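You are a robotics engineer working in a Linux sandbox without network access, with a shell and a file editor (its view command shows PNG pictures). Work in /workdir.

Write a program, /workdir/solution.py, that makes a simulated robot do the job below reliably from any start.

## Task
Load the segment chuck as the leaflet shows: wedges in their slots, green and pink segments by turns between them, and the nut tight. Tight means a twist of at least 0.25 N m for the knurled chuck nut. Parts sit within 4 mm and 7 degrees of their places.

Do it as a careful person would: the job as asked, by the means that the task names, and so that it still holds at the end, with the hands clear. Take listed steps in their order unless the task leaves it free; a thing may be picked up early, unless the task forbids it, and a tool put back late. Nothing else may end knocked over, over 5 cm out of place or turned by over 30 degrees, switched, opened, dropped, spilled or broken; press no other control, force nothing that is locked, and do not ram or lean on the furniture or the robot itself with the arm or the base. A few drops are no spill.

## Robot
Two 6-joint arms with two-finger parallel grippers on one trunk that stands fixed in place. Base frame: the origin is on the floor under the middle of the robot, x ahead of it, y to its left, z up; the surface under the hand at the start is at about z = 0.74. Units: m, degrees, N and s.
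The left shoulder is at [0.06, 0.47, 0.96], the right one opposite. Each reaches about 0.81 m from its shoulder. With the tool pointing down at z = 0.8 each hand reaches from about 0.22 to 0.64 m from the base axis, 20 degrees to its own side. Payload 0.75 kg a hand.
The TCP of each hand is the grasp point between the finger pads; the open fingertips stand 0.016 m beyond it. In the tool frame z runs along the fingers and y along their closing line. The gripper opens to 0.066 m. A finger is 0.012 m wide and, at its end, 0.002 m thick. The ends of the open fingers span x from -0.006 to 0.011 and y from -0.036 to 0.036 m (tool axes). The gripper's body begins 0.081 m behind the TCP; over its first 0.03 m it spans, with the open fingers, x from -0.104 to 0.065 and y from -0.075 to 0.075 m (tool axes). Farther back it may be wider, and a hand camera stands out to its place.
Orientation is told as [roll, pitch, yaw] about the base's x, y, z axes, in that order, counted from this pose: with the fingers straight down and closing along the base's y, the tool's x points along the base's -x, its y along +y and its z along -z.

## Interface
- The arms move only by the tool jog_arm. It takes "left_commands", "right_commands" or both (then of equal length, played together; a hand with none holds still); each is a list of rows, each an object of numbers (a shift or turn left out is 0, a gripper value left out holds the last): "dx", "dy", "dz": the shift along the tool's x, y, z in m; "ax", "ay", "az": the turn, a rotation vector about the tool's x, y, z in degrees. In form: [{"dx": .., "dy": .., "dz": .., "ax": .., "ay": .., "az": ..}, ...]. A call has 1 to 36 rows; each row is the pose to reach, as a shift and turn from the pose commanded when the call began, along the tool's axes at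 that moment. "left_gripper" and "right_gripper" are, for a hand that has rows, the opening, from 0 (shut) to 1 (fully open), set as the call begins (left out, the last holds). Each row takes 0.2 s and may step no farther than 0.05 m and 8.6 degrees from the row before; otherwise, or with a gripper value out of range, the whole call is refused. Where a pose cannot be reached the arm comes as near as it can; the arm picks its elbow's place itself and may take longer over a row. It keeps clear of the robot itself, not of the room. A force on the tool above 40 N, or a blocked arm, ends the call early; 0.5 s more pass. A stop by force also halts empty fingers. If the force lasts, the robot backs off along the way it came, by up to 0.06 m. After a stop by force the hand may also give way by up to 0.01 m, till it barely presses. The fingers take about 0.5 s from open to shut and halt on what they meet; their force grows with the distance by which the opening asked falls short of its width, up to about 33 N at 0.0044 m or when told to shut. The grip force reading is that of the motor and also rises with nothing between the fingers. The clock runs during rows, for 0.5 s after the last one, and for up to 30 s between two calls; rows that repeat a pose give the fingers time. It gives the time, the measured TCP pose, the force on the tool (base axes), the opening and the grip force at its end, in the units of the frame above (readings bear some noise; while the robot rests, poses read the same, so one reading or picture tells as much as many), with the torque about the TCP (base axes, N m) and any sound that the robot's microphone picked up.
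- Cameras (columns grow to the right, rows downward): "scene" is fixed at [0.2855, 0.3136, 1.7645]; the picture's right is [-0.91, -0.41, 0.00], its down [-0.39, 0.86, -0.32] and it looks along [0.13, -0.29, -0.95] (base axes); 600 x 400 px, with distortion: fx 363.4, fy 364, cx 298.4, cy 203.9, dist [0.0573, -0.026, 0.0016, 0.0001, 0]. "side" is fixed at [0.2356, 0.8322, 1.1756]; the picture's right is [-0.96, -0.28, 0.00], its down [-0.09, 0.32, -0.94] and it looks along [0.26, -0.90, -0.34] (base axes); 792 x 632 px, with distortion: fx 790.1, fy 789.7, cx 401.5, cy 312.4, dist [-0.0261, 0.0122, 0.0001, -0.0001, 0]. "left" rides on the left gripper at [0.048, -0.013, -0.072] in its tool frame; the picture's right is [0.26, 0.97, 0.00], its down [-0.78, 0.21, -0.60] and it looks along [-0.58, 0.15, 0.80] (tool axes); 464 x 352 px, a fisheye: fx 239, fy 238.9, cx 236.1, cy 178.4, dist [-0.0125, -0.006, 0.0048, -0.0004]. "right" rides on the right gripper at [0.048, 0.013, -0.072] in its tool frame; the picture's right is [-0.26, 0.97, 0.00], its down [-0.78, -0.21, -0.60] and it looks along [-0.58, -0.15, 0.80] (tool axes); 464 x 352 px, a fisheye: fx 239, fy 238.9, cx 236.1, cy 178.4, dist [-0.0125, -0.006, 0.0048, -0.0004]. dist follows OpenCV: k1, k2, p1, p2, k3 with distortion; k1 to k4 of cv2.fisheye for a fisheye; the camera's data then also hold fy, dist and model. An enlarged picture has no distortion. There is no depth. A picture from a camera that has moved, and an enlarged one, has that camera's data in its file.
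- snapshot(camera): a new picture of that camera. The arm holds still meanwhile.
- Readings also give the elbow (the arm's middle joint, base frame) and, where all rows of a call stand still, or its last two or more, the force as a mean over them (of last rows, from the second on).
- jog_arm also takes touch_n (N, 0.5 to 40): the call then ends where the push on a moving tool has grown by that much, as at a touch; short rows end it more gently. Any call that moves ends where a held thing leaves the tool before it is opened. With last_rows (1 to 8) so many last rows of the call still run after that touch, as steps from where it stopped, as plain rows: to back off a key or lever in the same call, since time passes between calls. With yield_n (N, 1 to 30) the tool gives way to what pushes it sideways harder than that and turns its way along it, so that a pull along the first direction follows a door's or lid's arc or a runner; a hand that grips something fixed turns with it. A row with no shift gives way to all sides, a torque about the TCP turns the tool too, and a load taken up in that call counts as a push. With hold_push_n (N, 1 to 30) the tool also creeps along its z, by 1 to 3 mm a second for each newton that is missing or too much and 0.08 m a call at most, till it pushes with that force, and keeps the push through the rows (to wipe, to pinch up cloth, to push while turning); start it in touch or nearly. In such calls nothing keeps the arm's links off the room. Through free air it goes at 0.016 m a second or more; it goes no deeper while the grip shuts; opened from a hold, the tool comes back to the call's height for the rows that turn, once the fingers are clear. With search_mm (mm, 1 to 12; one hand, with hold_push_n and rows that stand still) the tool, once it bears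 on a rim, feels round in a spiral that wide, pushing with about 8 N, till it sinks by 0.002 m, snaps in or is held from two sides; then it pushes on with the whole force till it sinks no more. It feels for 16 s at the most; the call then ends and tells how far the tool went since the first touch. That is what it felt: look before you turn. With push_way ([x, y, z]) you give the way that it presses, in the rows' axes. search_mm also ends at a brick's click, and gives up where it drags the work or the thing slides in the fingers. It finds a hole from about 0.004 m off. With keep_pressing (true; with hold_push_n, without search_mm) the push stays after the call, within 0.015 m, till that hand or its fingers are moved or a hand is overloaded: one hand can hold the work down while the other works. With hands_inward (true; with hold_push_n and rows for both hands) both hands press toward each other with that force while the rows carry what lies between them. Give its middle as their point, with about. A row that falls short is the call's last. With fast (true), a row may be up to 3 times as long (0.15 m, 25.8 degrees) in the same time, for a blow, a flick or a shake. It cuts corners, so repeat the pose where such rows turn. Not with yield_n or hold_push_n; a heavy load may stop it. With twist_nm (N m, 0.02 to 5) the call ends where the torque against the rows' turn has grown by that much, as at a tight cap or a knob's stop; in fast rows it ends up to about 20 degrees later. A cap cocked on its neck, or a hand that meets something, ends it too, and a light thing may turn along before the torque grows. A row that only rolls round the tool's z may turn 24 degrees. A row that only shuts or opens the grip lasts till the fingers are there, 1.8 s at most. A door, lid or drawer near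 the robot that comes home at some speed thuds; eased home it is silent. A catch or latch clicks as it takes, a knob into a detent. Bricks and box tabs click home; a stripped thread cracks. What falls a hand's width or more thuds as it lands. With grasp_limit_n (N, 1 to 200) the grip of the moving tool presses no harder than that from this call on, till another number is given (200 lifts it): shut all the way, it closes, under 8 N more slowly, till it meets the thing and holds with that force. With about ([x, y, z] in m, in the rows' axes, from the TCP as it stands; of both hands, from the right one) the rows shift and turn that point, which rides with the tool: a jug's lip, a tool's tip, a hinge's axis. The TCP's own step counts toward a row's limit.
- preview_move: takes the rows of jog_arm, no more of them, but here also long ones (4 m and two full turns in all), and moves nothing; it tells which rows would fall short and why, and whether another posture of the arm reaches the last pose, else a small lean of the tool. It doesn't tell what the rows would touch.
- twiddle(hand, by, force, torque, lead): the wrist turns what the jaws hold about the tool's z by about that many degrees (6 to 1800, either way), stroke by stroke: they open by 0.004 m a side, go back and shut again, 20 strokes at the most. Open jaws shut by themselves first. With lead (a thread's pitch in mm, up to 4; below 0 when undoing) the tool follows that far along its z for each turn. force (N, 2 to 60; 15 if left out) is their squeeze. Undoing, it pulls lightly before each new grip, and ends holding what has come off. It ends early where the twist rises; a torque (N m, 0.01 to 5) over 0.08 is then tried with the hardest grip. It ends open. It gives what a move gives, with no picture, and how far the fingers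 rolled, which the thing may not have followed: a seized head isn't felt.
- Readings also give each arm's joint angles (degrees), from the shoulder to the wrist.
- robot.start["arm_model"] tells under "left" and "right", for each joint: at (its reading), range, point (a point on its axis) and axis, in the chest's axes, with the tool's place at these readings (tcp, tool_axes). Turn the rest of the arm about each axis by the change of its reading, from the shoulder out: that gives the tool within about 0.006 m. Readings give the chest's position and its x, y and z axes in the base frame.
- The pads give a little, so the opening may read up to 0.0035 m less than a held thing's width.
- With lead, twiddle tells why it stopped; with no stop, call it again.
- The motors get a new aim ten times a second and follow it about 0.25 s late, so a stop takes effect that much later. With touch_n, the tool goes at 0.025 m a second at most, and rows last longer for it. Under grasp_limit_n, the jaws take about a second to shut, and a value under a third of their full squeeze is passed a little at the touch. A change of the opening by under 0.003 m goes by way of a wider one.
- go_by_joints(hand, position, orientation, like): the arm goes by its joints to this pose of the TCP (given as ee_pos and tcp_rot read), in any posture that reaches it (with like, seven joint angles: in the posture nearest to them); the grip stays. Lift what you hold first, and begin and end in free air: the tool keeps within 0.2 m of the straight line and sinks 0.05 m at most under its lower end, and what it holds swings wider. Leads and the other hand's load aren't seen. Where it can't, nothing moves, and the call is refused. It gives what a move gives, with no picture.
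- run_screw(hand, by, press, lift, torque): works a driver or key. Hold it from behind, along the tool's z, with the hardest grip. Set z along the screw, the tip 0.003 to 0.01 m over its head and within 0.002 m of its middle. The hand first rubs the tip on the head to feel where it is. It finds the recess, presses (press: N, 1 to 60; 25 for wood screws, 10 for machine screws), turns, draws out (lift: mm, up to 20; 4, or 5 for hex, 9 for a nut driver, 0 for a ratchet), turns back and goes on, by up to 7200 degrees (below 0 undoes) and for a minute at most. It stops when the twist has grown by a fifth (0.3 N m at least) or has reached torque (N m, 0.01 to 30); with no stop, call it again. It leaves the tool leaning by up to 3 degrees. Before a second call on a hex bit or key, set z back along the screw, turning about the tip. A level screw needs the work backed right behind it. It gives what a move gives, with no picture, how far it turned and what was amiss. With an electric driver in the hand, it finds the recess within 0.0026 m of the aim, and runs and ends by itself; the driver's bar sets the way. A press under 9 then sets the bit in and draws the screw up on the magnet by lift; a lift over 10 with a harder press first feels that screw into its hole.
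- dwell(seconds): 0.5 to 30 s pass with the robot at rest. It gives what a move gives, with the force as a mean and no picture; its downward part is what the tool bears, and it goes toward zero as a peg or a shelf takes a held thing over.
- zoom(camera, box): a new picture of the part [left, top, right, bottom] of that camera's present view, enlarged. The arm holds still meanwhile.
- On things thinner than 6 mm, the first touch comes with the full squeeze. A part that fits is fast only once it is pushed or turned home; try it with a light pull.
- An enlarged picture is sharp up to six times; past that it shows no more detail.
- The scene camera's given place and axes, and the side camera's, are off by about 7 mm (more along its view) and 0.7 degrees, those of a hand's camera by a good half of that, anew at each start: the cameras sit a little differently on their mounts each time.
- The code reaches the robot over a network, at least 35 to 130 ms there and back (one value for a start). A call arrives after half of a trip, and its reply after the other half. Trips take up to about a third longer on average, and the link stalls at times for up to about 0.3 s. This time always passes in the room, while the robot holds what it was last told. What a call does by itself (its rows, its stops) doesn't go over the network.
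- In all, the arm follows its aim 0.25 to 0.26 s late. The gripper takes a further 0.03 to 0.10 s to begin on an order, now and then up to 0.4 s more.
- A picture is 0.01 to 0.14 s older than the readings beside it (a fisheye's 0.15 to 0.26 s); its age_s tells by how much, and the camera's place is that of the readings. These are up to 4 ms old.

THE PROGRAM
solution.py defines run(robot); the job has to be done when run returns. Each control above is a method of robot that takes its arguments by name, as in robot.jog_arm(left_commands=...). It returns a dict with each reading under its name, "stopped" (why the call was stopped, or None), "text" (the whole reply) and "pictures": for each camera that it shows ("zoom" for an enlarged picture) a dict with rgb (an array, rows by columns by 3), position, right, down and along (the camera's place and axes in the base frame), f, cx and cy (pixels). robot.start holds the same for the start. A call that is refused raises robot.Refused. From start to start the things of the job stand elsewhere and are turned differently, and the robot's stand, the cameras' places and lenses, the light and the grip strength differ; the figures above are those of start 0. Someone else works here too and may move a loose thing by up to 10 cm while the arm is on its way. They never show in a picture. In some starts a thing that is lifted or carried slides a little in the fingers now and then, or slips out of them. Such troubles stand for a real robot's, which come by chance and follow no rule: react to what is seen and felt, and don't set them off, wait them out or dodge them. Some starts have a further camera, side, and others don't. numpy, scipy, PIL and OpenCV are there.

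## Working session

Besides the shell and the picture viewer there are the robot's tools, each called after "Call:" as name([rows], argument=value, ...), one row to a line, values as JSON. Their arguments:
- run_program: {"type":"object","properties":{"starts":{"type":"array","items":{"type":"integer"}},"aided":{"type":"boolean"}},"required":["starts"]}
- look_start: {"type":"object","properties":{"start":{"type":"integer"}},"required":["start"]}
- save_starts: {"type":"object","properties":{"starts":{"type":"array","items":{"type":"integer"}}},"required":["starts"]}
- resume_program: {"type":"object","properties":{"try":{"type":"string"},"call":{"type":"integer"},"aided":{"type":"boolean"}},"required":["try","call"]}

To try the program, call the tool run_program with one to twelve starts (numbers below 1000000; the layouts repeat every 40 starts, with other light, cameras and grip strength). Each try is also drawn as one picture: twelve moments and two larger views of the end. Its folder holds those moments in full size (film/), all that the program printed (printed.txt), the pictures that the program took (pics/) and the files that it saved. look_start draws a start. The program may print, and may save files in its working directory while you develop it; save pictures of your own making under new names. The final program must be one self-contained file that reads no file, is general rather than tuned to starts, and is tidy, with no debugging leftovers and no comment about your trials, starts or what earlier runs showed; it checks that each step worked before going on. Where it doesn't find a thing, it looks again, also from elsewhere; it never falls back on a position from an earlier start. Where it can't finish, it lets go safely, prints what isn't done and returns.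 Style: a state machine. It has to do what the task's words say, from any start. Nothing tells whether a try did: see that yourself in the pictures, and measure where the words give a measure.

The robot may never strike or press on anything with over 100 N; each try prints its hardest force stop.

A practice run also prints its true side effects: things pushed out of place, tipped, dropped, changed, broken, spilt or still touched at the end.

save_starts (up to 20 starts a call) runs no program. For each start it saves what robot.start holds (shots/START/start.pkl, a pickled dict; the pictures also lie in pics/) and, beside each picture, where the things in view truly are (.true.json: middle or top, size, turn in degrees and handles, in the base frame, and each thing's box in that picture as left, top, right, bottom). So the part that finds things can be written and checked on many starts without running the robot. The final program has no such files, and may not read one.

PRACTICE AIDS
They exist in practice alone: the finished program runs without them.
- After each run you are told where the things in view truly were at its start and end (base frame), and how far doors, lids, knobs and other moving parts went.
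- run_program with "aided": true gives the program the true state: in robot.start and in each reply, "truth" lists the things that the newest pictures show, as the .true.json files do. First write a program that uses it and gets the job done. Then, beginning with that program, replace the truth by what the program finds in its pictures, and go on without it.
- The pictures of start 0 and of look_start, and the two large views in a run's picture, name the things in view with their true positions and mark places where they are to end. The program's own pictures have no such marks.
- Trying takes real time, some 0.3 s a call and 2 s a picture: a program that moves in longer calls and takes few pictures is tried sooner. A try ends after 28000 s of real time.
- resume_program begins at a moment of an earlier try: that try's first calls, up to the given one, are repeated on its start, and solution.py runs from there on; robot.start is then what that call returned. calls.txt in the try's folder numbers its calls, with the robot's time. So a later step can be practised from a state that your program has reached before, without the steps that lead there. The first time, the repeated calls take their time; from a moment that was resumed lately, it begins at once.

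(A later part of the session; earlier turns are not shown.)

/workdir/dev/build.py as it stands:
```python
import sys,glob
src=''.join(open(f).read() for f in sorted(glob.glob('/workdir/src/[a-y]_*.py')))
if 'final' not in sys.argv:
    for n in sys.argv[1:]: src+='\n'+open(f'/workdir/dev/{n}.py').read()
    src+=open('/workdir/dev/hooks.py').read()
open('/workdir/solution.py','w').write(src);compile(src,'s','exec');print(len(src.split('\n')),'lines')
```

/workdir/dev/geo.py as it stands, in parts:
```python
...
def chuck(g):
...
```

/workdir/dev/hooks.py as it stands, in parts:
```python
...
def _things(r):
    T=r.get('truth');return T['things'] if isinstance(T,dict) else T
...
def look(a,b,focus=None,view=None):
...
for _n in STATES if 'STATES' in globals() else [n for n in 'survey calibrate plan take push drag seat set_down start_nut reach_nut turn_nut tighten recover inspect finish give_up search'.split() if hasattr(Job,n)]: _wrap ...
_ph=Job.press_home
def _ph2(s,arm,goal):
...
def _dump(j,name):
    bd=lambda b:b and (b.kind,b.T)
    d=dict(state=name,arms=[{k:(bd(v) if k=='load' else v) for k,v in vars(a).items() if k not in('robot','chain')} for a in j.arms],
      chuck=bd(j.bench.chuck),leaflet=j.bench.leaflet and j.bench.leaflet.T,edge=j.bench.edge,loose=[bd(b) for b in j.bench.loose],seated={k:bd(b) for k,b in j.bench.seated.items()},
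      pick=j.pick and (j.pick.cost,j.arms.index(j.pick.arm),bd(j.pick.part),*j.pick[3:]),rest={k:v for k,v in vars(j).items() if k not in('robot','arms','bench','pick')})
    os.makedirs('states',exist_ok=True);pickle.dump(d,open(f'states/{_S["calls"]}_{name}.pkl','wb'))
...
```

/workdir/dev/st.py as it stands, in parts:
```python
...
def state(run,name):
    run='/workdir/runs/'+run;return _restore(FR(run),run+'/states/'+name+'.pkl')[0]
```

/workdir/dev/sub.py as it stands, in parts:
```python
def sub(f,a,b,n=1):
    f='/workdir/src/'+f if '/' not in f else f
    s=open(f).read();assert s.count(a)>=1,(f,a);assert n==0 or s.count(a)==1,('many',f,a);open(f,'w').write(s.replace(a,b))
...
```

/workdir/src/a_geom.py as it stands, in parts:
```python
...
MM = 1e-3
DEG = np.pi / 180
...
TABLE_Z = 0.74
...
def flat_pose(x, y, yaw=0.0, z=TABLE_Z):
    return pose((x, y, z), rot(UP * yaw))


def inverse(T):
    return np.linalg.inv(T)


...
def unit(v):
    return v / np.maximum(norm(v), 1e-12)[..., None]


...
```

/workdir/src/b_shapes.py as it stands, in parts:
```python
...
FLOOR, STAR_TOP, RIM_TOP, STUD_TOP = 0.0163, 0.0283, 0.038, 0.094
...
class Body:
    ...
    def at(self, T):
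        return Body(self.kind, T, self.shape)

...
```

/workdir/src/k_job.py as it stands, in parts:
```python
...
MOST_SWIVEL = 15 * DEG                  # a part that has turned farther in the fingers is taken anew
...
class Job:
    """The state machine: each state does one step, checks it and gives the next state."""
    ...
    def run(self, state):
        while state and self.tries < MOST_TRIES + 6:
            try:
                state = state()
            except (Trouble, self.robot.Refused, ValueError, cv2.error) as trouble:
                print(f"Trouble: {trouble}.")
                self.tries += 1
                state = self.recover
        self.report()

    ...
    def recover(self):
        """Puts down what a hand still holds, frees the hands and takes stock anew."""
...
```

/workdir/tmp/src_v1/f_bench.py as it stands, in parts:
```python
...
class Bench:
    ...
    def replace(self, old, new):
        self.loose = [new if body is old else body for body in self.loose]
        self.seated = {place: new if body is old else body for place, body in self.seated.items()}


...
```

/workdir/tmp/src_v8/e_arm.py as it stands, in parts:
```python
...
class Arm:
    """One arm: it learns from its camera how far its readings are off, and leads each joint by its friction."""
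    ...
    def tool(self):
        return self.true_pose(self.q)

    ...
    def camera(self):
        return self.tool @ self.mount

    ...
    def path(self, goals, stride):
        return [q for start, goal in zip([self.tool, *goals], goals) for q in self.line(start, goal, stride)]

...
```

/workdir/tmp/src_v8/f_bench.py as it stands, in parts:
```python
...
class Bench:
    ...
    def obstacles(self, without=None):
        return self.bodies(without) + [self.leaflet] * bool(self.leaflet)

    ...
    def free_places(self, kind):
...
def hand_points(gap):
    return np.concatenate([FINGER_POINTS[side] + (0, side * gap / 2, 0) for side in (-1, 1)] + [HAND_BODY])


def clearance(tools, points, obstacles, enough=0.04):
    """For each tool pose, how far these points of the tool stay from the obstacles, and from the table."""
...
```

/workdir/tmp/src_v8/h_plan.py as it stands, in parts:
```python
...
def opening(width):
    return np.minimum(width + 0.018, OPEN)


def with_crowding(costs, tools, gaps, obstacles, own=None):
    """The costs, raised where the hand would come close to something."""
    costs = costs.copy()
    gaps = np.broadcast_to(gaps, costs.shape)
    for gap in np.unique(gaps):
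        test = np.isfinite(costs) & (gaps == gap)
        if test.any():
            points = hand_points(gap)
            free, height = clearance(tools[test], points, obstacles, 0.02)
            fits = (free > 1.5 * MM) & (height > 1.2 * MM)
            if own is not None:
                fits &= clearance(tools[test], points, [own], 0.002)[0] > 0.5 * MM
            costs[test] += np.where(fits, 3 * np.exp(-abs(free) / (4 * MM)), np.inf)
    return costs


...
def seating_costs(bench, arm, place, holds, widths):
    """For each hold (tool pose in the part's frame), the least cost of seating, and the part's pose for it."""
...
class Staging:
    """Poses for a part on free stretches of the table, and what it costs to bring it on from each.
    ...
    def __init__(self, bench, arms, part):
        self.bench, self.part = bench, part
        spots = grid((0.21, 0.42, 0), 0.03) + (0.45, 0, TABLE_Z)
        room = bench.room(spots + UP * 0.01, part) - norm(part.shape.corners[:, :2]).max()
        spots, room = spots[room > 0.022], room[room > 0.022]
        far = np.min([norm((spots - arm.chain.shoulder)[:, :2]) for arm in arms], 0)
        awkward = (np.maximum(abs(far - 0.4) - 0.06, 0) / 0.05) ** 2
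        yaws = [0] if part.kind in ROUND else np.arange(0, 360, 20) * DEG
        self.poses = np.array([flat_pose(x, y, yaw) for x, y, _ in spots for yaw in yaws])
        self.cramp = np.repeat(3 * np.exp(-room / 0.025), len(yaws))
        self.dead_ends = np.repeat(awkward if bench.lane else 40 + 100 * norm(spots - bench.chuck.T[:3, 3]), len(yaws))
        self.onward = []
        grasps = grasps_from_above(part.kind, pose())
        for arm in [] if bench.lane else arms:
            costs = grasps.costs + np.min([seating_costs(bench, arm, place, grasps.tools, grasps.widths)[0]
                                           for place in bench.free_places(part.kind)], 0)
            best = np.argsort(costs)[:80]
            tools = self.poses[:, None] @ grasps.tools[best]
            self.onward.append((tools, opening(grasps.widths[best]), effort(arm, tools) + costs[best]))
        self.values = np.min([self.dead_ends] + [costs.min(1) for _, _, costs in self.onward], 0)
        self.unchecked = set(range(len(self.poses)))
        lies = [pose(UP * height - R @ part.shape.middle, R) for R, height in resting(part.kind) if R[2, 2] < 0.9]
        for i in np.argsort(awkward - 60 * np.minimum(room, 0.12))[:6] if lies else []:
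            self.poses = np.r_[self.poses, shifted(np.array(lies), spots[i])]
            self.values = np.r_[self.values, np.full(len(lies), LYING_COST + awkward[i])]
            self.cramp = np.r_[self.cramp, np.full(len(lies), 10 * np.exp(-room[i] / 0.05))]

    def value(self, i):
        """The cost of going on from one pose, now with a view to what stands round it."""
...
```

Call:
resume_program(try="026_start267", call=540, aided=true)

```text
start 267: the program ran to its end; ended at 1013 s after 139 calls; force stops 0; side effects: none; picture: runs/028_start267/film.png
truly, at the start (base frame, m): chuck body middle [0.437, -0.044, 0.787], turned 90.0 degrees; brass wedge middle [0.601, -0.224, 0.755], turned -20.0 degrees; coarse grinding segment middle [0.508, 0.145, 0.782], turned -177.0 degrees; brass wedge middle [0.537, -0.299, 0.755], turned -40.0 degrees; fine grinding segment middle [0.424, 0.126, 0.782], turned 156.0 degrees; brass wedge middle [0.562, -0.393, 0.755], turned 6.0 degrees; coarse grinding segment middle [0.581, 0.133, 0.782], turned -162.0 degrees; brass wedge middle [0.466, -0.196, 0.755], turned 16.0 degrees; fine grinding segment middle [0.424, 0.231, 0.782], turned 155.0 degrees; brass wedge middle [0.343, -0.185, 0.755], turned -91.0 degrees; coarse grinding segment middle [0.545, 0.344, 0.782], turned -36.0 degrees; brass wedge middle [0.455, -0.293, 0.755], turned 18.0 degrees; fine grinding segment middle [0.464, 0.32, 0.782], turned 175.0 degrees; clamp plate middle [0.318, 0.286, 0.753], turned 179.0 degrees; thrust collar middle [0.588, -0.095, 0.744], turned -9.0 degrees; knurled chuck nut middle [0.336, -0.295, 0.749], turned 102.0 degrees
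truly, at the end (base frame, m): chuck body middle [0.341, -0.018, 0.787], turned 95.0 degrees; brass wedge middle [0.394, 0.018, 0.771], turned 34.0 degrees; coarse grinding segment middle [0.298, 0.045, 0.798], turned 124.0 degrees; brass wedge middle [0.399, -0.045, 0.771], turned -25.0 degrees; fine grinding segment middle [0.386, -0.081, 0.798], turned -55.0 degrees; brass wedge middle [0.336, 0.046, 0.771], turned 95.0 degrees; coarse grinding segment middle [0.31, -0.088, 0.798], turned -116.0 degrees; brass wedge middle [0.283, 0.01, 0.771], turned 154.0 degrees; fine grinding segment middle [0.375, 0.051, 0.798], turned 65.0 degrees; brass wedge middle [0.347, -0.082, 0.771], turned -85.0 degrees; coarse grinding segment middle [0.418, -0.012, 0.798], turned 5.0 degrees; brass wedge middle [0.289, -0.054, 0.771], turned -145.0 degrees; fine grinding segment middle [0.264, -0.025, 0.798], turned -176.0 degrees; clamp plate middle [0.341, -0.018, 0.799], turned -79.0 degrees; thrust collar middle [0.341, -0.018, 0.816], turned 26.0 degrees; knurled chuck nut middle [0.341, -0.018, 0.83], turned -43.0 degrees
TIME LIMIT
Done: the nut is tight at 0.46 N m.
END gpgpgp [1.8 1. ] ok
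```

```bash
cd /workdir; head -48 runs/028_start267/out.txt | cut -c1-175 | sed -E 's/ dq \[[^]]*\] eq \[[^]]*\]//; s/ ch0.*$//'
```

```text
== seat t=0 c540 
    mv c541 20r to [353.1  -7.6 143.4] err [ 2.3 -0.2  3.7] F [2.9, 4.5, -1.2] g 27.8 foot 12
  look 1 c542 r load 0.78 [-0.   1.1  0.2 -0.  -0.1 -0. ] cam [-1.6  1.3  1.9  0.3  0.5 -0. ]
    mv c543 5r to [350.   -8.2 130.3] err [-1.7 -0.3  1.4] F [-2.2, -2.5, 0.6] g 27.8 foot 111.4
  look 2 c544 r load 0.83 [ 0.1 -0.   0.   0.   0.1 -0. ] cam [-0.2  0.6  0.5  0.2 -0.   0.1]
    mv c545 5r to [350.5  -6.7 118.9] err [-1.1  1.1  1. ] F [-0.6, 0.4, 1.4] g 27.8 foot 100.1
  look 3 c546 r load 0.78 [ 0.2  0.1  0.2 -0.4 -1.8 -0.1] SLID cam [ 0.2  0.3 -0.1  0.1  0.1 -0. ]
    mv c547 3r to [351.8  -8.7 116.6] err [-0.2 -0.9 -1.2] F [-2.7, -3.6, -0.5] g 27.8 foot 97.8
    mv c548 2r to [352.8  -7.8 116.2] err [0.8 0.  0.4] F [1.5, 1.4, 1.6] g 27.8 foot 97.5
    mv c549 2r to [352.3  -8.4 115.7] err [ 0.3 -0.6  0.1] F [-3.3, -3.2, 0.1] g 27.8 foot 96.9
    mv c550 3r to [353.2  -5.7 115.2] err [ 0.3 -1.  -0.5] F [-3.2, -4.1, 0.5] g 27.8 foot 96.5
    mv c551 6r to [357.8   1.1 110. ] err [ 4.5  6.7 16.7] F [-1.1, -1.8, 12.9] g 27.8 foot 91.5
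    mv c552 6r to [357.5   1.8 130.6] err [-0.4  0.7 -2. ] F [0.9, 0.3, -3.3] g 27.8 foot 112.1
  look 4 c553 r load 0.82 [ 0.2 -0.1  0.3  0.1  0.1 -0. ] cam [-0.8  0.5  0.5  0.2  0.2  0. ]
    mv c554 4r to [351.8  -6.7 129.7] err [-0.   1.1  1.3] F [3.1, 3.7, -1.6] g 27.8 foot 111.4
  look 5 c555 r load 0.84 [-0.1 -0.   0.1 -0.1 -0.2  0. ] cam [-0.2  0.  -0.5  0.1  0.   0.1]
    mv c556 5r to [352.7  -7.8 119.5] err [ 0.9 -0.1  2.1] F [0.1, 1.0, 0.9] g 27.8 foot 101.2
  look 6 c557 r load 0.79 [ 0.  -0.   0.   0.1  0.1 -0. ] cam [ 0.  -0.1  0.1 -0.1 -0.1  0.1]
    mv c558 2r to [352.4  -8.3 117.6] err [ 0.6 -0.5  0.3] F [-1.2, -1.3, 0.2] g 27.8 foot 99.3
    mv c559 1r to [352.4  -8.3 117.5] err [ 0.6 -0.5  0.6] F [-0.9, -1.1, 0.1] g 27.8 foot 99.2
    mv c560 1r to [352.6  -8.  117.4] err [ 0.8 -0.2  0.6] F [0.9, 1.7, 1.1] g 27.8 foot 99.1
    mv c561 5r to [353.5  -6.6 110.9] err [1.7 1.2 5.1] F [-1.2, 0.2, 5.2] g 27.8 foot 92.7
    mv c562 6r to [353.2  -7.5 129.7] err [-0.4 -1.  -2.5] F [0.0, 0.0, -2.4] g 27.8 foot 111.4
  look 7 c563 r load 0.80 [ 0.  -0.1 -0.   0.   0.  -0. ] cam [-0.5  0.1  0.9  0.1  0.2  0.1]
    mv c564 5r to [352.5  -6.4 119.7] err [0.8 0.4 2.3] F [1.0, 0.3, 0.6] g 27.8 foot 101.4
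  look 8 c565 r load 0.83 [-0.   0.  -0.  -0.1 -0.1  0. ] cam [ 0.   0.1 -0.9 -0.   0.  -0.1]
    mv c566 3r to [351.1  -6.4 117.5] err [-0.6  0.5  0.2] F [-0.7, -0.8, -0.1] g 27.8 foot 99.2
    mv c567 1r to [351.4  -7.6 116.6] err [-0.3 -0.8 -0.2] F [-0.5, -1.6, -0.5] g 27.8 foot 98.2
    mv c568 2r to [351.3  -5.8 116.9] err [-0.4  1.   1.1] F [-0.2, 0.2, 1.4] g 27.8 foot 98.7
    mv c569 4r to [351.8  -4.5 110.3] err [0.1 2.3 4.5] F [-2.2, -2.8, 9.3] g 27.8 foot 92.1
    mv c570 6r to [350.9  -4.6 129.2] err [-1.  -0.1 -3. ] F [0.1, 0.7, -3.2] g 27.8 foot 111.0
  look 9 c571 r load 0.84 [-0.   0.  -0.1 -0.  -0.  -0. ] cam [-0.5  0.6  0.6  0.2  0.1  0. ]
    mv c572 3r to [352.2  -6.8 129. ] err [-0.5  1.3  0.6] F [-2.1, 0.0, -0.8] g 27.8 foot 110.7
  look 10 c573 r load 0.83 [-0.   0.   0.  -0.1 -0.1  0. ] cam [-0.1 -0.2 -0.  -0.   0.   0.1]
    mv c574 5r to [353.8  -7.4 120.1] err [1.  0.7 2.7] F [-0.4, 1.0, 2.2] g 27.8 foot 101.8
  look 11 c575 r load 0.80 [ 0.1 -0.1  0.1  0.1  0.1 -0. ] cam [-0.   0.   0.2 -0.1 -0.1  0.1]
    mv c576 2r to [353.4  -7.7 118.7] err [0.8 0.5 1.5] F [0.5, 0.3, 1.6] g 27.8 foot 100.5
    mv c577 2r to [353.1  -8.5 117.6] err [ 0.4 -0.3  0.4] F [2.9, 2.3, -1.8] g 27.8 foot 99.4
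    mv c578 5r to [354.6  -7.5 110.7] err [1.9 0.6 4.9] F [0.5, -1.2, 4.2] g 27.8 foot 92.5
    mv c579 6r to [354.2  -8.6 129.7] err [-0.5 -1.1 -2.6] F [0.6, 0.4, -3.0] g 27.8 foot 111.4
  look 12 c580 r load 0.78 [ 0.1 -0.   0.   0.   0.  -0. ] cam [-0.6 -0.2 -0.2  0.   0.2  0.1]
    mv c581 3r to [352.9  -7.5 129.7] err [1.8 0.8 1.4] F [2.7, 4.2, -3.1] g 27.8 foot 111.5
  look 13 c582 r load 0.82 [-0.  -0.1 -0.1  0.1  0.  -0. ] cam [0.2 0.2 0.  0.  0.  0.1]
    mv c583 5r to [351.5  -7.7 120.2] err [0.5 0.5 2.8] F [0.9, 0.6, 1.7] g 27.8 foot 101.9
  look 14 c584 r load 0.84 [-0.2  0.1 -0.1 -0.1 -0.2  0. ] cam [-0.3 -0.3  0.1 -0.   0.  -0. ]
    mv c585 2r to [351.1  -8.  117.6] err [-0.2  0.2  0.2] F [0.9, 0.3, 0.4] g 27.8 foot 99.3
    mv c586 5r to [351.1  -7.  109.2] err [-0.2  1.2  3.3] F [-0.4, 0.4, 2.8] g 27.8 foot 90.9
    mv c587 3r to [350.2  -7.7 103.6] err [-1.   0.5 -0.6] F [-0.9, -0.2, 0.0] g 27.8 foot 85.2
```

```bash
cd /workdir && cat > dev/r1.py <<'E'
RESUME={795:'/workdir/runs/026_start267/states/540_seat.pkl'}
LIMIT=860
_seat0=Job.seat;_best0=Staging.best;_sink0=Arm.sink;_X=dict(n=0)
RETRY_OFFSETS=RETRY_OFFSETS[:3]
def _sink1(a,goal,enough=1.5*MM):
    r=_sink0(a,goal,enough)
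    if a.load and _X['n']==0 and r>0.0035:
        look(a,_S['job'].bench,_S['job'].bench.chuck)
        foot=(a.tool@a.load.T)[:3,3];sight=foot-a.camera[:3,3]
        print('  bias',(foot-_S['job'].bench.chuck.T[:3,3])/MM,unit(sight),sight*(TABLE_Z+STUD_TOP-foot[2])/sight[2]/MM)
        T=_things(_S['lastpic']);print('  true',(np.array([t['centre'] for t in T if 'collar' in t['name']][0])-T[0]['centre'])/MM)
    return r
Arm.sink=_sink1
def _best1(s,*x,**k):
    r=_best0(s,*x,**k)
    if _X['n']==0: _X['n']=2;print('  best was',r[0]);return np.inf,None
    return r
Staging.best=_best1
E
python3 dev/build.py r1
```

```text
2396 lines
```

Call:
resume_program(try="026_start267", call=540, aided=true)

```text
start 267: the program ran to its end; ended at 871 s after 57 calls; force stops 0; side effects: sc collar is still touched; picture: runs/029_start267/film.png
truly, at the start (base frame, m): chuck body middle [0.437, -0.044, 0.787], turned 90.0 degrees; brass wedge middle [0.601, -0.224, 0.755], turned -20.0 degrees; coarse grinding segment middle [0.508, 0.145, 0.782], turned -177.0 degrees; brass wedge middle [0.537, -0.299, 0.755], turned -40.0 degrees; fine grinding segment middle [0.424, 0.126, 0.782], turned 156.0 degrees; brass wedge middle [0.562, -0.393, 0.755], turned 6.0 degrees; coarse grinding segment middle [0.581, 0.133, 0.782], turned -162.0 degrees; brass wedge middle [0.466, -0.196, 0.755], turned 16.0 degrees; fine grinding segment middle [0.424, 0.231, 0.782], turned 155.0 degrees; brass wedge middle [0.343, -0.185, 0.755], turned -91.0 degrees; coarse grinding segment middle [0.545, 0.344, 0.782], turned -36.0 degrees; brass wedge middle [0.455, -0.293, 0.755], turned 18.0 degrees; fine grinding segment middle [0.464, 0.32, 0.782], turned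 175.0 degrees; clamp plate middle [0.318, 0.286, 0.753], turned 179.0 degrees; thrust collar middle [0.588, -0.095, 0.744], turned -9.0 degrees; knurled chuck nut middle [0.336, -0.295, 0.749], turned 102.0 degrees
truly, at the end (base frame, m): chuck body middle [0.341, -0.018, 0.787], turned 95.0 degrees; brass wedge middle [0.394, 0.018, 0.771], turned 34.0 degrees; coarse grinding segment middle [0.298, 0.046, 0.798], turned 125.0 degrees; brass wedge middle [0.399, -0.045, 0.771], turned -25.0 degrees; fine grinding segment middle [0.386, -0.081, 0.798], turned -55.0 degrees; brass wedge middle [0.336, 0.046, 0.771], turned 95.0 degrees; coarse grinding segment middle [0.31, -0.088, 0.798], turned -116.0 degrees; brass wedge middle [0.283, 0.01, 0.771], turned 154.0 degrees; fine grinding segment middle [0.375, 0.051, 0.798], turned 65.0 degrees; brass wedge middle [0.347, -0.082, 0.771], turned -85.0 degrees; coarse grinding segment middle [0.418, -0.012, 0.798], turned 5.0 degrees; brass wedge middle [0.289, -0.054, 0.771], turned -145.0 degrees; fine grinding segment middle [0.264, -0.025, 0.798], turned -176.0 degrees; clamp plate middle [0.341, -0.018, 0.799], turned -79.0 degrees; thrust collar middle [0.589, -0.094, 0.761], turned -9.0 degrees; knurled chuck nut middle [0.336, -0.295, 0.749], turned 102.0 degrees
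TIME LIMIT
Not done: 1 collar not in place, 1 nut not in place, nut not tight
END gpgpgp [1.8 1. ] BAD collar:265mm/0 nut:289mm/0
```

```bash
cd /workdir && grep -v "^    mv" runs/029_start267/out.txt | cut -c1-150 | sed -E 's/ ch0.*$//' | head -40;  grep -A12 "== set_down" runs/029_start267/out.txt | grep mv | cut -c1-175 | sed -E 's/ dq \[[^]]*\] eq \[[^]]*\]//; s/ ch0.*$//'
```

```text
== seat t=0 c540 
  look 1 c542 r load 0.78 [-0.   1.1  0.1 -0.  -0.1 -0. ] cam [-1.3  1.4  2.   0.4  0.5  0. ]
  look 2 c544 r load 0.82 [ 0.1 -0.   0.1  0.   0.1 -0. ] cam [-0.8  1.2  0.3  0.1  0.   0.1]
  look 3 c546 r load 0.78 [-0. -0. -0. -0. -0.  0.] cam [ 0.3 -0.  -0.2  0.2  0.  -0. ]
  look 4 c548 r load 0.78 [-0.   0.1  0.  -0.  -0.   0. ] cam [-0.2 -0.2  0.  -0.1  0.1  0.1]
  bias [ 0.89  2.23 92.23] [-0.12 -0.03 -0.99] [0.22 0.05 1.77]
  true [ 3.  3. 52.]
  look 5 c550 r load 0.79 [ 0.  -0.1 -0.1  0.1  0.1 -0. ] cam [-0.2 -0.3  0.3 -0.1 -0.   0.1]
  look 6 c552 r load 0.77 [-0.2  0.   0.   1.   2.6  0.3] SLID cam [-0.1 -0.1 -0.3  0.  -0.  -0. ]
  look 7 c556 r load 0.78 [ 0.1  0.1 -0.1  0.4 -1.7 -0. ] SLID cam [-0.4 -0.7  0.2 -0.2  0.1  0.3]
  bias [ 1.42  1.28 92.37] [-0.07 -0.02 -1.  ] [0.12 0.03 1.63]
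  true [ 3.  1. 52.]
  look 8 c558 r load 0.79 [-0.1  0.1 -0.1 -0.1 -0.1  0. ] cam [-0.2 -0.3  0.1  0.   0.   0.1]
  look 9 c560 r load 0.79 [ 0.2 -0.1  0.1  0.1  0.1 -0. ] cam [-0.1  0.5 -0.4  0.1  0.  -0. ]
  look 10 c562 r load 0.77 [-0.   0.1  0.1 -0.  -0.   0. ] cam [ 0.3 -0.1  0.5 -0.  -0.   0. ]
  bias [-0.46  1.21 91.15] [-0.11 -0.05 -0.99] [0.3  0.13 2.85]
  true [ 1.  1. 50.]
== set_down t=822.8 c563 
  best was 62.240658189442144
  look 11 c565 r load 0.83 [-0.3  0.  -0.2 -0.9  2.   0.5] SLID cam [-0.3  0.5 -0.4  0.  -0.2  0.1] pi0.91/41 0.2s
  look 12 c567 r load 0.75 [ 0.1  0.   0.2 -0.   0.   0. ] cam [-0.  -0.3 -0.4  0.2  0.   0.2]  0.3s
  look 13 c574 r  cam [-0.6  0.4 -1.   0.1  0.4  0.1] co0.86/90 0.2s
== survey t=840.4 c574 
  found 2 [] missing {} hints [] unsure True lost False chuck [0.352, -0.0] edge 0.256 0.2s
== search t=847.0 c584 
  look 14 c586 r  cam [ 0.5 -0.2  0.8  0.5 -0.4  0.3]
  look 15 c588 r  cam [ 1.9  0.2 -0.1  0.2 -0.2  0.1]
  found 0 [] missing {} hints [] unsure True lost False chuck [0.352, -0.0] edge 0.256 0.1s
  truth []
== search t=858.0 c588 
  seated ('plate', 0) [-0.2  0.1  0.9 -0.6 -0.3 14.8]
  truth in chuck we(r64 a-61 z16 t0) gr(r77 a29 z16 t0) we(r64 a-120 z16 t0) pi(r77 a-149 z16 t0) we(r64 a-1 z16 t0) gr(r77 a151 z16 t0) we(r64 a59 z1
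== plan t=858.0 c588 
== take t=858.0 c588 ('right', 'collar', array([ 0.6 , -0.08]), ('collar', 0), 'lean', 32, 'w', np.float64(0.03), 'cost', np.float64(6.0))
  look 16 c590 r  cam [ 0.2  0.5 -0.1  0.1  0.   0. ] co0.91/109 0.1s
  look 17 c592 r  cam [-0.1 -0.7  0.7  0.3 -0.1 -0.1] co0.74/128 0.1s
TIME LIMIT
Not done: 1 collar not in place, 1 nut not in place, nut not tight
END gpgpgp [1.8 1. ] BAD collar:265mm/0 nut:289mm/0
    mv c564 15r to [593.9 -81.1 141.2] err [-0.6  1.   1.3] F [-6.3, -4.3, -0.2] g 27.8 foot 
    mv c566 12r to [594.9 -83.5  31.3] err [ 1.1 -1.3  0.1] F [-1.5, 0.2, 1.0] g 27.8 foot 12
    mv c568 3r to [594.2 -82.   30.5] err [0.8 0.1 1.4] F [-0.8, -0.5, 1.0] g 27.8 foot 11.8
    mv c569 5r to [593.9 -82.1  17.5] err [0.4 0.  2.4] F [-5.1, -2.8, 3.2] g 27.8 foot -1.2
    mv c570 3r to [595.1 -81.8  17.5] err [1.6 0.2 3.6] F [-3.6, -3.1, 3.0] g 27.8 foot -1.2
    mv c571 3r to [595.5 -81.5  17.5] err [2.  0.6 3.6] F [-3.0, -2.6, 5.2] g 27.8 foot -1.2
    mv c573 7r to [595.8 -82.1  51.2] err [-0.3 -1.3 -6.3] F [0.6, -0.5, -2.7] g 43.8
```

```bash
cd /workdir/dev && cat st.py; cat > t6.py <<'E'
from st import *
j=state('026_start267','577_set_down');arm=j.pick.arm;b=j.bench
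s=Staging(b,j.arms,arm.load.at(arm.tool@arm.load.T))
print(len(s.poses),np.sort(s.values)[:10],[np.isfinite(c).sum() for _,_,c in s.onward])
print(s.best(arm,inverse(arm.load.T),arm.gap))
print(np.sort(s.values)[:10],len(s.unchecked))
i=np.argsort(s.cramp+np.min([c.min(1) for _,_,c in s.onward],0))[0];print(s.poses[i][:3,3],s.value(i))
for tools,gaps,costs in s.onward:
    best=np.argsort(costs[i])[:16];print(costs[i,best]);print(clearance(tools[i,best],hand_points(gaps[0]),b.obstacles(),.02)[1]/MM, np.arccos(-tools[i,best][:,2,2])/DEG)
tools=s.poses@inverse(arm.load.T);print(clearance(tools[:1],hand_points(arm.gap+.012),[],.02))
E
python3 t6.py
```

```text
from ld import *
import time
class FR:
    def __init__(s,run): s.start=pickle.load(open(run+'/log.pkl','rb'))[0][2]
_h=open('/workdir/dev/hooks.py').read();_S={}
exec(_h[_h.index('def _restore'):_h.index('def _wrap2')])
def state(run,name):
    run='/workdir/runs/'+run;return _restore(FR(run),run+'/states/'+name+'.pkl')[0]
293 [1.48 1.48 1.48 1.49 1.49 1.49 1.49 1.5  1.5  1.51] [np.int64(8113), np.int64(8106)]
(np.float64(59.567966063153506), array([[ 1.  ,  0.  ,  0.  ,  0.42],
       [ 0.  ,  1.  ,  0.  , -0.15],
       [ 0.  ,  0.  ,  1.  ,  0.74],
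       [ 0.  ,  0.  ,  0.  ,  1.  ]]))
[1.52 1.53 1.53 1.54 1.55 1.56 1.57 1.58 1.58 1.59] 182
[ 0.39 -0.42  0.74] 82.12367404166662
[inf inf inf inf inf inf inf inf inf inf inf inf inf inf inf inf]
[0.57 0.57 0.57 0.57 0.57 0.57 0.57 0.57 0.57 0.57 0.57 0.57 0.57 0.57 0.57 0.57] [16. 16. 16. 16. 16. 16. 16. 16. 16. 16. 16. 16. 16. 16. 16. 16.]
[1.49 1.5  1.5  1.5  1.5  1.5  1.51 1.51 1.53 1.53 1.56 1.58 1.58 1.58 1.58 1.58]
[1.15 1.15 1.15 1.15 1.15 1.15 1.15 1.15 1.15 1.15 1.15 1.11 1.11 1.11 1.11 1.11] [8. 8. 8. 8. 8. 8. 8. 8. 8. 8. 8. 8. 8. 8. 8. 8.]
(array([0.02]), array([0.]))
```

```bash
cd /workdir && python3 - <<'E'
import sys;sys.path.insert(0,'dev')
from sub import *
sub('h_plan.py','''        for arm in [] if bench.lane else arms:
            costs = grasps.costs + np.min([seating_costs(bench, arm, place, grasps.tools, grasps.widths)[0]
                                           for place in bench.free_places(part.kind)], 0)
''','''        alone = part.at(flat_pose(0, 0))
        taking = with_crowding(grasps.costs, alone.T @ grasps.tools, opening(grasps.widths), [], alone)
        for arm in [] if bench.lane else arms:
            costs = taking + np.min([seating_costs(bench, arm, place, grasps.tools, grasps.widths)[0]
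                                     for place in bench.free_places(part.kind)], 0)
''')
E
cd dev; python3 t6.py | head -3; (python3 simplan.py 0 20 > ../tmp/sp_a.txt 2>&1 & python3 simplan.py 20 40 > ../tmp/sp_b.txt 2>&1; wait); cat ../tmp/sp_a.txt ../tmp/sp_b.txt | cut -d']' -f3- | cut -c1-190
```

```text
293 [1.85 1.85 1.85 1.85 1.85 1.86 1.86 1.86 1.86 1.86] [np.int64(8141), np.int64(8106)]
(np.float64(4.077835911195513), array([[ 1.  ,  0.  ,  0.  ,  0.51],
       [ 0.  ,  1.  ,  0.  , -0.21],
 <pink 11> Dl32,11,17cm wR0 wR0 wR0 wR8 wR16 wR24 gL8 gL24 [gL24 w64 c26] gL24 pL8 pL16 pL24 pL8 cR0 nR0 21s
 Dr8,3,8cm wR0 wR16 wR0 wR8 wR16 wR24 gL0 gL16 gL24 pL8 pL8 pL24 pL8 cR0 nR0 20s
 Dl16,8,12cm wR0 wR0 wR0 wR8 wR16 wR24 gL0 gL16 [gL40 w64 c33] gR8 pL8 pL16 pR24 pL8 cR16 nR0 19s
 <pink 11> Dl40,10,13cm wR0 wR0 wR0 wR8 wR24 wR24 gL16 gL32 [gL40 w38 c45] gL40 pL0 pL32 pL32 pL16 cR8 nR0 21s
 <plate 12> Dr32,7,10cm wR8 wR0 wR0 wR8 wR16 wR16 gL0 gL24 gL24 pL8 pL8 [pL0 w26 c15] pR16 pL8 cR8 nR0 21s
 Dl40,7,14cm wR0 wR0 wR0 wR16 wR16 wR24 gL0 gL32 gL16 pL0 pL8 pL40 pL8 cR0 nR0 15s
Traceback (most recent call last):
  File "/workdir/dev/simplan.py", line 30, in <module>
    pk=plan_pick(b,arms,k)
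  File "/workdir/src/h_plan.py", line 297, in plan_pick

                                       ~~~~~~~~~~^^^^^^^^^^^^^^^^^^^
  File "/workdir/src/h_plan.py", line 215, in relay_pick
    staging = Staging(bench, arms, part)
  File "/workdir/src/h_plan.py", line 148, in __init__

  File "/workdir/src/h_plan.py", line 98, in with_crowding

numpy._core._exceptions._UFuncOutputCastingError: Cannot cast ufunc 'add' output from dtype('float64') to dtype('int64') with casting rule 'same_kind'
 Dl8,3,8cm wR0 wR0 wR8 wR8 wR8 wR16 gL0 gL16 gL40 pL8 pL16 pR24 pL16 cR0 nR0 16s
 Dl24,5,11cm wR0 wR0 wR16 wR8 wR16 wR16 gL8 gL16 [gL48 w26 c27] gR8 pL8 pL16 pL40 pL8 cR0 nR0 17s
 Dr0,9,11cm wR0 wR0 wR8 wR0 wR16 [wR32 w51 c19] wR16 gL24 gL24 gL24 pL8 pL8 pL24 pL8 cR0 nR0 20s
 Dl40,8,15cm wR0 wR0 wR8 wR16 wR24 wR32 gL8 gL40 [gL40 w64 c30] gL32 pL16 pL16 [pL0 w26 c26] pR32 pL16 cR40 nR0 21s
 Dl24,7,9cm wR0 wR0 wR0 wR8 wR16 wR16 gL0 gL16 gL32 pL8 pL8 pL32 pL8 cR0 nR0 18s
 Dl16,6,8cm wR0 wR0 wR0 wR8 wR8 wR16 gL24 gL24 [gL32 w64 c31] gR24 pL0 pL24 pR16 pL16 cR0 nR0 20s
 <wedge 10> Dl48,15,16cm wR0 wR8 wR8 wR16 wR16 wR16 gL8 gL24 [gL16 w64 c30] gR32 pL16 pL24 [pL37 w38 c33] pR40 pL16 cL24 nR0 17s
 Dl16,7,9cm wR0 wR0 wR8 wR0 wR16 wR24 gL8 gL24 gL24 pL8 pL8 pL24 pL8 cR24 nR0 14s
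 Dl0,10,9cm wR8 wR0 wR0 wR8 wR16 wR16 gL0 gL16 gL16 pL8 pL8 pL24 pL8 cR16 nR0 10s
 <collar 11> Dl24,8,15cm wR0 wR0 wR0 wR8 wR16 [wR24 w51 c19] wR16 gL16 gL24 gL16 pL8 pL8 pL24 pL8 cR0 nR0 12s
 <collar 11> Dr32,12,18cm wR0 wR0 wR0 wR16 wR16 wR24 gL0 gL32 gL24 pL0 pL16 pL24 pL8 cL8 nR0 10s
 Dr16,5,8cm wR0 wR0 wR0 wR16 wR24 wR32 gL8 gL16 [gL13 w38 c35] gL32 pL0 pL24 pL32 pL16 cR8 nR0 10s
 Dl16,5,8cm wR0 wR0 wR0 wR16 wR16 wR16 gL8 gL16 gL32 pL0 pL8 pL24 pL8 cR16 nR0 9s
 <collar 11> Dr0,9,12cm wR0 wR0 wR0 wR8 wR16 wR16 gL0 gL16 gL24 pL0 pL8 pL24 pL8 cR0 nR0 11s
 Dr8,8,17cm <pink 12> Dl16,4,9cm wR0 wR0 wR0 wR16 wR16 wR16 gL40 [gL32 w64 c26] gL16 [gL49 w38 c33] gR0 pL0 pL24 pL32 pL8 cR8 nR0 18s
 Dl16,4,9cm wR0 wR0 wR0 wR8 wR16 wR16 gL16 gL8 gR32 pL0 pL24 pL32 pL16 cR0 nR0 10s
 <wedge 11> Dr32,6,17cm wR0 wR0 wR8 wR16 wR16 wR40 gL0 gL24 [gL13 w38 c35] gL40 pL0 pL24 [pL8 w26 c30] pL32 pL16 cL16 nR0 16s
 Dl16,7,12cm wR0 wR0 wR0 wR8 wR16 wR16 gL8 gL24 gL32 pL8 pL8 pL24 pL8 cR24 nR0 10s
 Dl24,10,12cm wR0 wR0 wR0 wR8 wR16 wR24 gL24 gL24 gL32 pL8 pL8 [pL0 w26 c23] pR32 pL8 cR16 nR0 9s
 <plate 12> Dr32,7,19cm wR0 wR0 wR0 wR16 wR16 [wR40 w51 c24] wR16 gL8 gL24 [gL24 w26 c23] gR32 pL8 pL24 [pL16 w26 c23] pR32 pL16 cR8 nR0 12s
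```

```bash
cd /workdir && python3 - <<'E'
import sys;sys.path.insert(0,'dev')
from sub import *
sub('h_plan.py','''    costs = costs.copy()
''','''    costs = costs.astype(float)
''')
sub('k_job.py','''            except (Trouble, self.robot.Refused, ValueError, cv2.error) as trouble:
''','''            except Exception as trouble:   # whatever it is, the hands are first freed safely
''')
sub('/workdir/dev/hooks.py',"_ph=Job.press_home","""_rec=Job.recover
_run0=Job.run
def _run1(s,state):
    def wrapped(st):
        def g():
            try: n=st()
            except Trouble: raise
            except Exception: print('EXC',traceback.format_exc().replace(chr(10),chr(10)+' '));raise
            return n and wrapped(n)
        return g
    s.recover=wrapped(lambda:Job.recover(s));_run0(s,wrapped(state))
Job.run=_run1
_ph=Job.press_home""")
sub('/workdir/dev/hooks.py',"if k not in('robot','arms','bench','pick')","if k not in('robot','arms','bench','pick','recover')")
E
cd dev; (python3 simplan.py 6 13 > ../tmp/sp_a.txt 2>&1 & python3 simplan.py 13 20 > ../tmp/sp_b.txt 2>&1; wait); cat ../tmp/sp_a.txt ../tmp/sp_b.txt | cut -d']' -f3- | cut -c1-190; cd ..; cat > dev/r1.py <<'E'
RESUME={795:'/workdir/runs/026_start267/states/540_seat.pkl'}
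LIMIT=1100
_seat0=Job.seat;_X=dict(n=0)
def _seat1(s):
    global MOST_SWIVEL
    _X['n']+=1;MOST_SWIVEL=(0 if _X['n'] in(1,3) else 15)*DEG
    return _seat0(s)
Job.seat=_seat1
E
python3 dev/build.py r1
```

```text
 Dr0,2,6cm wR0 wR0 wR0 wR8 wR16 [wR16 w51 c18] wR16 gL0 gL16 gL24 pL8 pL8 pL24 pL8 cR16 [nR32 w42 c17] nR0 22s
 <pink 12> Dl24,9,16cm wR0 wR0 wR0 wR8 wR16 wR16 gL24 gL24 gL32 pR8 pL8 pL8 pL8 cR0 nR0 18s
 Dl32,6,8cm wR0 wR0 wR0 wR8 wR8 wR8 gL8 gR40 [gL24 w26 c18] gL24 pL8 pL16 pR24 pL16 cR0 nR0 19s
 Dr0,8,15cm wR0 wR0 wR0 wR0 wR8 wR8 gL16 gR48 [gL32 w26 c20] gL32 pR16 pL24 pL24 pR16 cR24 nR0 15s
 <collar 11> Dl40,10,14cm wR0 wR0 wR8 wR16 wR24 wR32 gL32 gL40 [gL48 w64 c38] gR16 pL0 pL32 pL32 pL16 cR0 nR0 19s
 <plate 12> Dl16,9,16cm wR0 wR0 wR0 wR16 wR16 wR24 gL16 gL32 gL24 pL8 pL8 pL40 pL8 cR8 nR0 15s
 Dr32,7,14cm wR0 wR0 wR0 wR16 wR16 wR24 gL0 gL8 [gL16 w64 c29] gR32 pL0 pL16 pL32 pL8 cR0 nR0 9s
 Dr0,10,8cm wR0 wR0 wR0 wR16 wR16 wR16 gL8 gL8 gL24 pL8 pL8 pL24 pL8 cR16 nR0 17s
 Dl16,7,7cm wR0 wR0 wR0 wR0 wR8 wR24 gL8 gR40 gL24 pL8 pL16 pR16 pL16 cR8 nR0 15s
 Dr24,9,9cm wR0 wR0 wR0 wR8 wR16 wR16 gL0 gL16 gL24 pL8 pL8 pL24 pL8 cR16 nR0 15s
 Dr24,4,6cm wR8 wR16 wR16 wR8 wR24 wR16 gL8 gL8 gL32 pL0 pL8 pL40 pL8 cR8 nR0 15s
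 Dl8,3,7cm wR0 wR0 wR0 wR8 wR16 wR16 gL0 gL16 [gL32 w64 c30] gR8 pL8 pL16 pL32 pL16 cR0 nR0 16s
 Dr16,3,11cm wR0 wR0 wR8 wR32 wR16 [wR37 w34 c33] wR24 gL16 gL0 [gL48 w26 c27] gR8 pL0 pL32 pL32 pL16 cR8 nR0 17s
 Dl24,3,5cm wR0 wR0 wR0 wR8 wR16 wR16 gL0 gL16 [gL48 w26 c26] gR16 pL8 pL16 pL24 pL8 cR32 nR0 18s
2400 lines
```

Call:
resume_program(try="026_start267", call=540, aided=true)

```text
start 267: the program ran to its end; ended at 1105 s after 166 calls; force stops 0; side effects: none; picture: runs/030_start267/film.png
truly, at the start (base frame, m): chuck body middle [0.437, -0.044, 0.787], turned 90.0 degrees; brass wedge middle [0.601, -0.224, 0.755], turned -20.0 degrees; coarse grinding segment middle [0.508, 0.145, 0.782], turned -177.0 degrees; brass wedge middle [0.537, -0.299, 0.755], turned -40.0 degrees; fine grinding segment middle [0.424, 0.126, 0.782], turned 156.0 degrees; brass wedge middle [0.562, -0.393, 0.755], turned 6.0 degrees; coarse grinding segment middle [0.581, 0.133, 0.782], turned -162.0 degrees; brass wedge middle [0.466, -0.196, 0.755], turned 16.0 degrees; fine grinding segment middle [0.424, 0.231, 0.782], turned 155.0 degrees; brass wedge middle [0.343, -0.185, 0.755], turned -91.0 degrees; coarse grinding segment middle [0.545, 0.344, 0.782], turned -36.0 degrees; brass wedge middle [0.455, -0.293, 0.755], turned 18.0 degrees; fine grinding segment middle [0.464, 0.32, 0.782], turned 175.0 degrees; clamp plate middle [0.318, 0.286, 0.753], turned 179.0 degrees; thrust collar middle [0.588, -0.095, 0.744], turned -9.0 degrees; knurled chuck nut middle [0.336, -0.295, 0.749], turned 102.0 degrees
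truly, at the end (base frame, m): chuck body middle [0.341, -0.018, 0.787], turned 95.0 degrees; brass wedge middle [0.394, 0.018, 0.771], turned 34.0 degrees; coarse grinding segment middle [0.298, 0.046, 0.798], turned 124.0 degrees; brass wedge middle [0.399, -0.045, 0.771], turned -25.0 degrees; fine grinding segment middle [0.386, -0.081, 0.798], turned -55.0 degrees; brass wedge middle [0.336, 0.046, 0.771], turned 95.0 degrees; coarse grinding segment middle [0.309, -0.088, 0.798], turned -116.0 degrees; brass wedge middle [0.283, 0.01, 0.771], turned 154.0 degrees; fine grinding segment middle [0.375, 0.051, 0.798], turned 65.0 degrees; brass wedge middle [0.347, -0.082, 0.771], turned -85.0 degrees; coarse grinding segment middle [0.418, -0.012, 0.798], turned 5.0 degrees; brass wedge middle [0.289, -0.054, 0.771], turned -145.0 degrees; fine grinding segment middle [0.264, -0.025, 0.798], turned -176.0 degrees; clamp plate middle [0.341, -0.018, 0.799], turned -79.0 degrees; thrust collar middle [0.342, -0.018, 0.816], turned -51.0 degrees; knurled chuck nut middle [0.341, -0.018, 0.83], turned -99.0 degrees
Trouble: the right arm stopped in row 9 (right hand): the held thing left the tool; the commanded pose is now the measured one.
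TIME LIMIT
Done: the nut is tight at 0.45 N m.
END gpgpgp [1.8 1. ] ok
```

```bash
cd /workdir && grep -E "^==|Trouble|EXC" runs/030_start267/out.txt | cut -c1-150 | grep -v "turn_nut" | head -30
```

```text
== seat t=0 c540 
== set_down t=801.6 c543 
== survey t=816.5 c552 
== search t=822.4 c562 
== search t=833.0 c566 
== plan t=833.0 c566 
== take t=833.0 c566 ('right', 'collar', array([ 0.48, -0.42]), ('collar', 0), 'lean', 0, 'w', np.float64(0.03), 'cost', np.float64(2.0))
== seat t=849.6 c574 
== plan t=878.1 c590 
== take t=878.1 c590 ('right', 'nut', array([ 0.35, -0.28]), ('nut', 0), 'lean', 0, 'w', np.float64(0.0424), 'cost', np.float64(2.6))
== seat t=898.8 c600 
== set_down t=913.4 c605 
Trouble: the right arm stopped in row 9 (right hand): the held thing left the tool; the commanded pose is now the measured one.
== recover t=928.4 c610 
== survey t=933.4 c614 
== search t=938.4 c624 
== search t=949.9 c628 
== plan t=949.9 c628 
== take t=949.9 c628 ('right', 'nut', array([ 0.36, -0.21]), ('nut', 0), 'lean', 0, 'w', np.float64(0.0424), 'cost', np.float64(2.7))
== seat t=963.6 c636 
== start_nut t=979.6 c644 
== tighten t=1075.8 c685 
== tighten t=1094.7 c698 
== finish t=1101.1 c702 
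```

```bash
cd /workdir && ls && ls runs | tail -8 && awk 'length>120' src/*.py | wc -l && wc -l src/*.py && cat dev/build.py
```

```text
dev
pics
runs
shots
solution.py
src
start0
survey.py
survey2.py
tmp
027_start307
027_start308
027_start309
027_start310
027_start311
028_start267
029_start267
030_start267
0
    86 src/a_geom.py
   240 src/b_shapes.py
   212 src/c_view.py
    55 src/d_kin.py
   267 src/e_arm.py
   173 src/f_bench.py
   102 src/g_look.py
   368 src/h_plan.py
   274 src/i_find.py
   450 src/k_job.py
  2227 total
import sys,glob
src=''.join(open(f).read() for f in sorted(glob.glob('/workdir/src/[a-y]_*.py')))
if 'final' not in sys.argv:
    for n in sys.argv[1:]: src+='\n'+open(f'/workdir/dev/{n}.py').read()
    src+=open('/workdir/dev/hooks.py').read()
open('/workdir/solution.py','w').write(src);compile(src,'s','exec');print(len(src.split('\n')),'lines')
```

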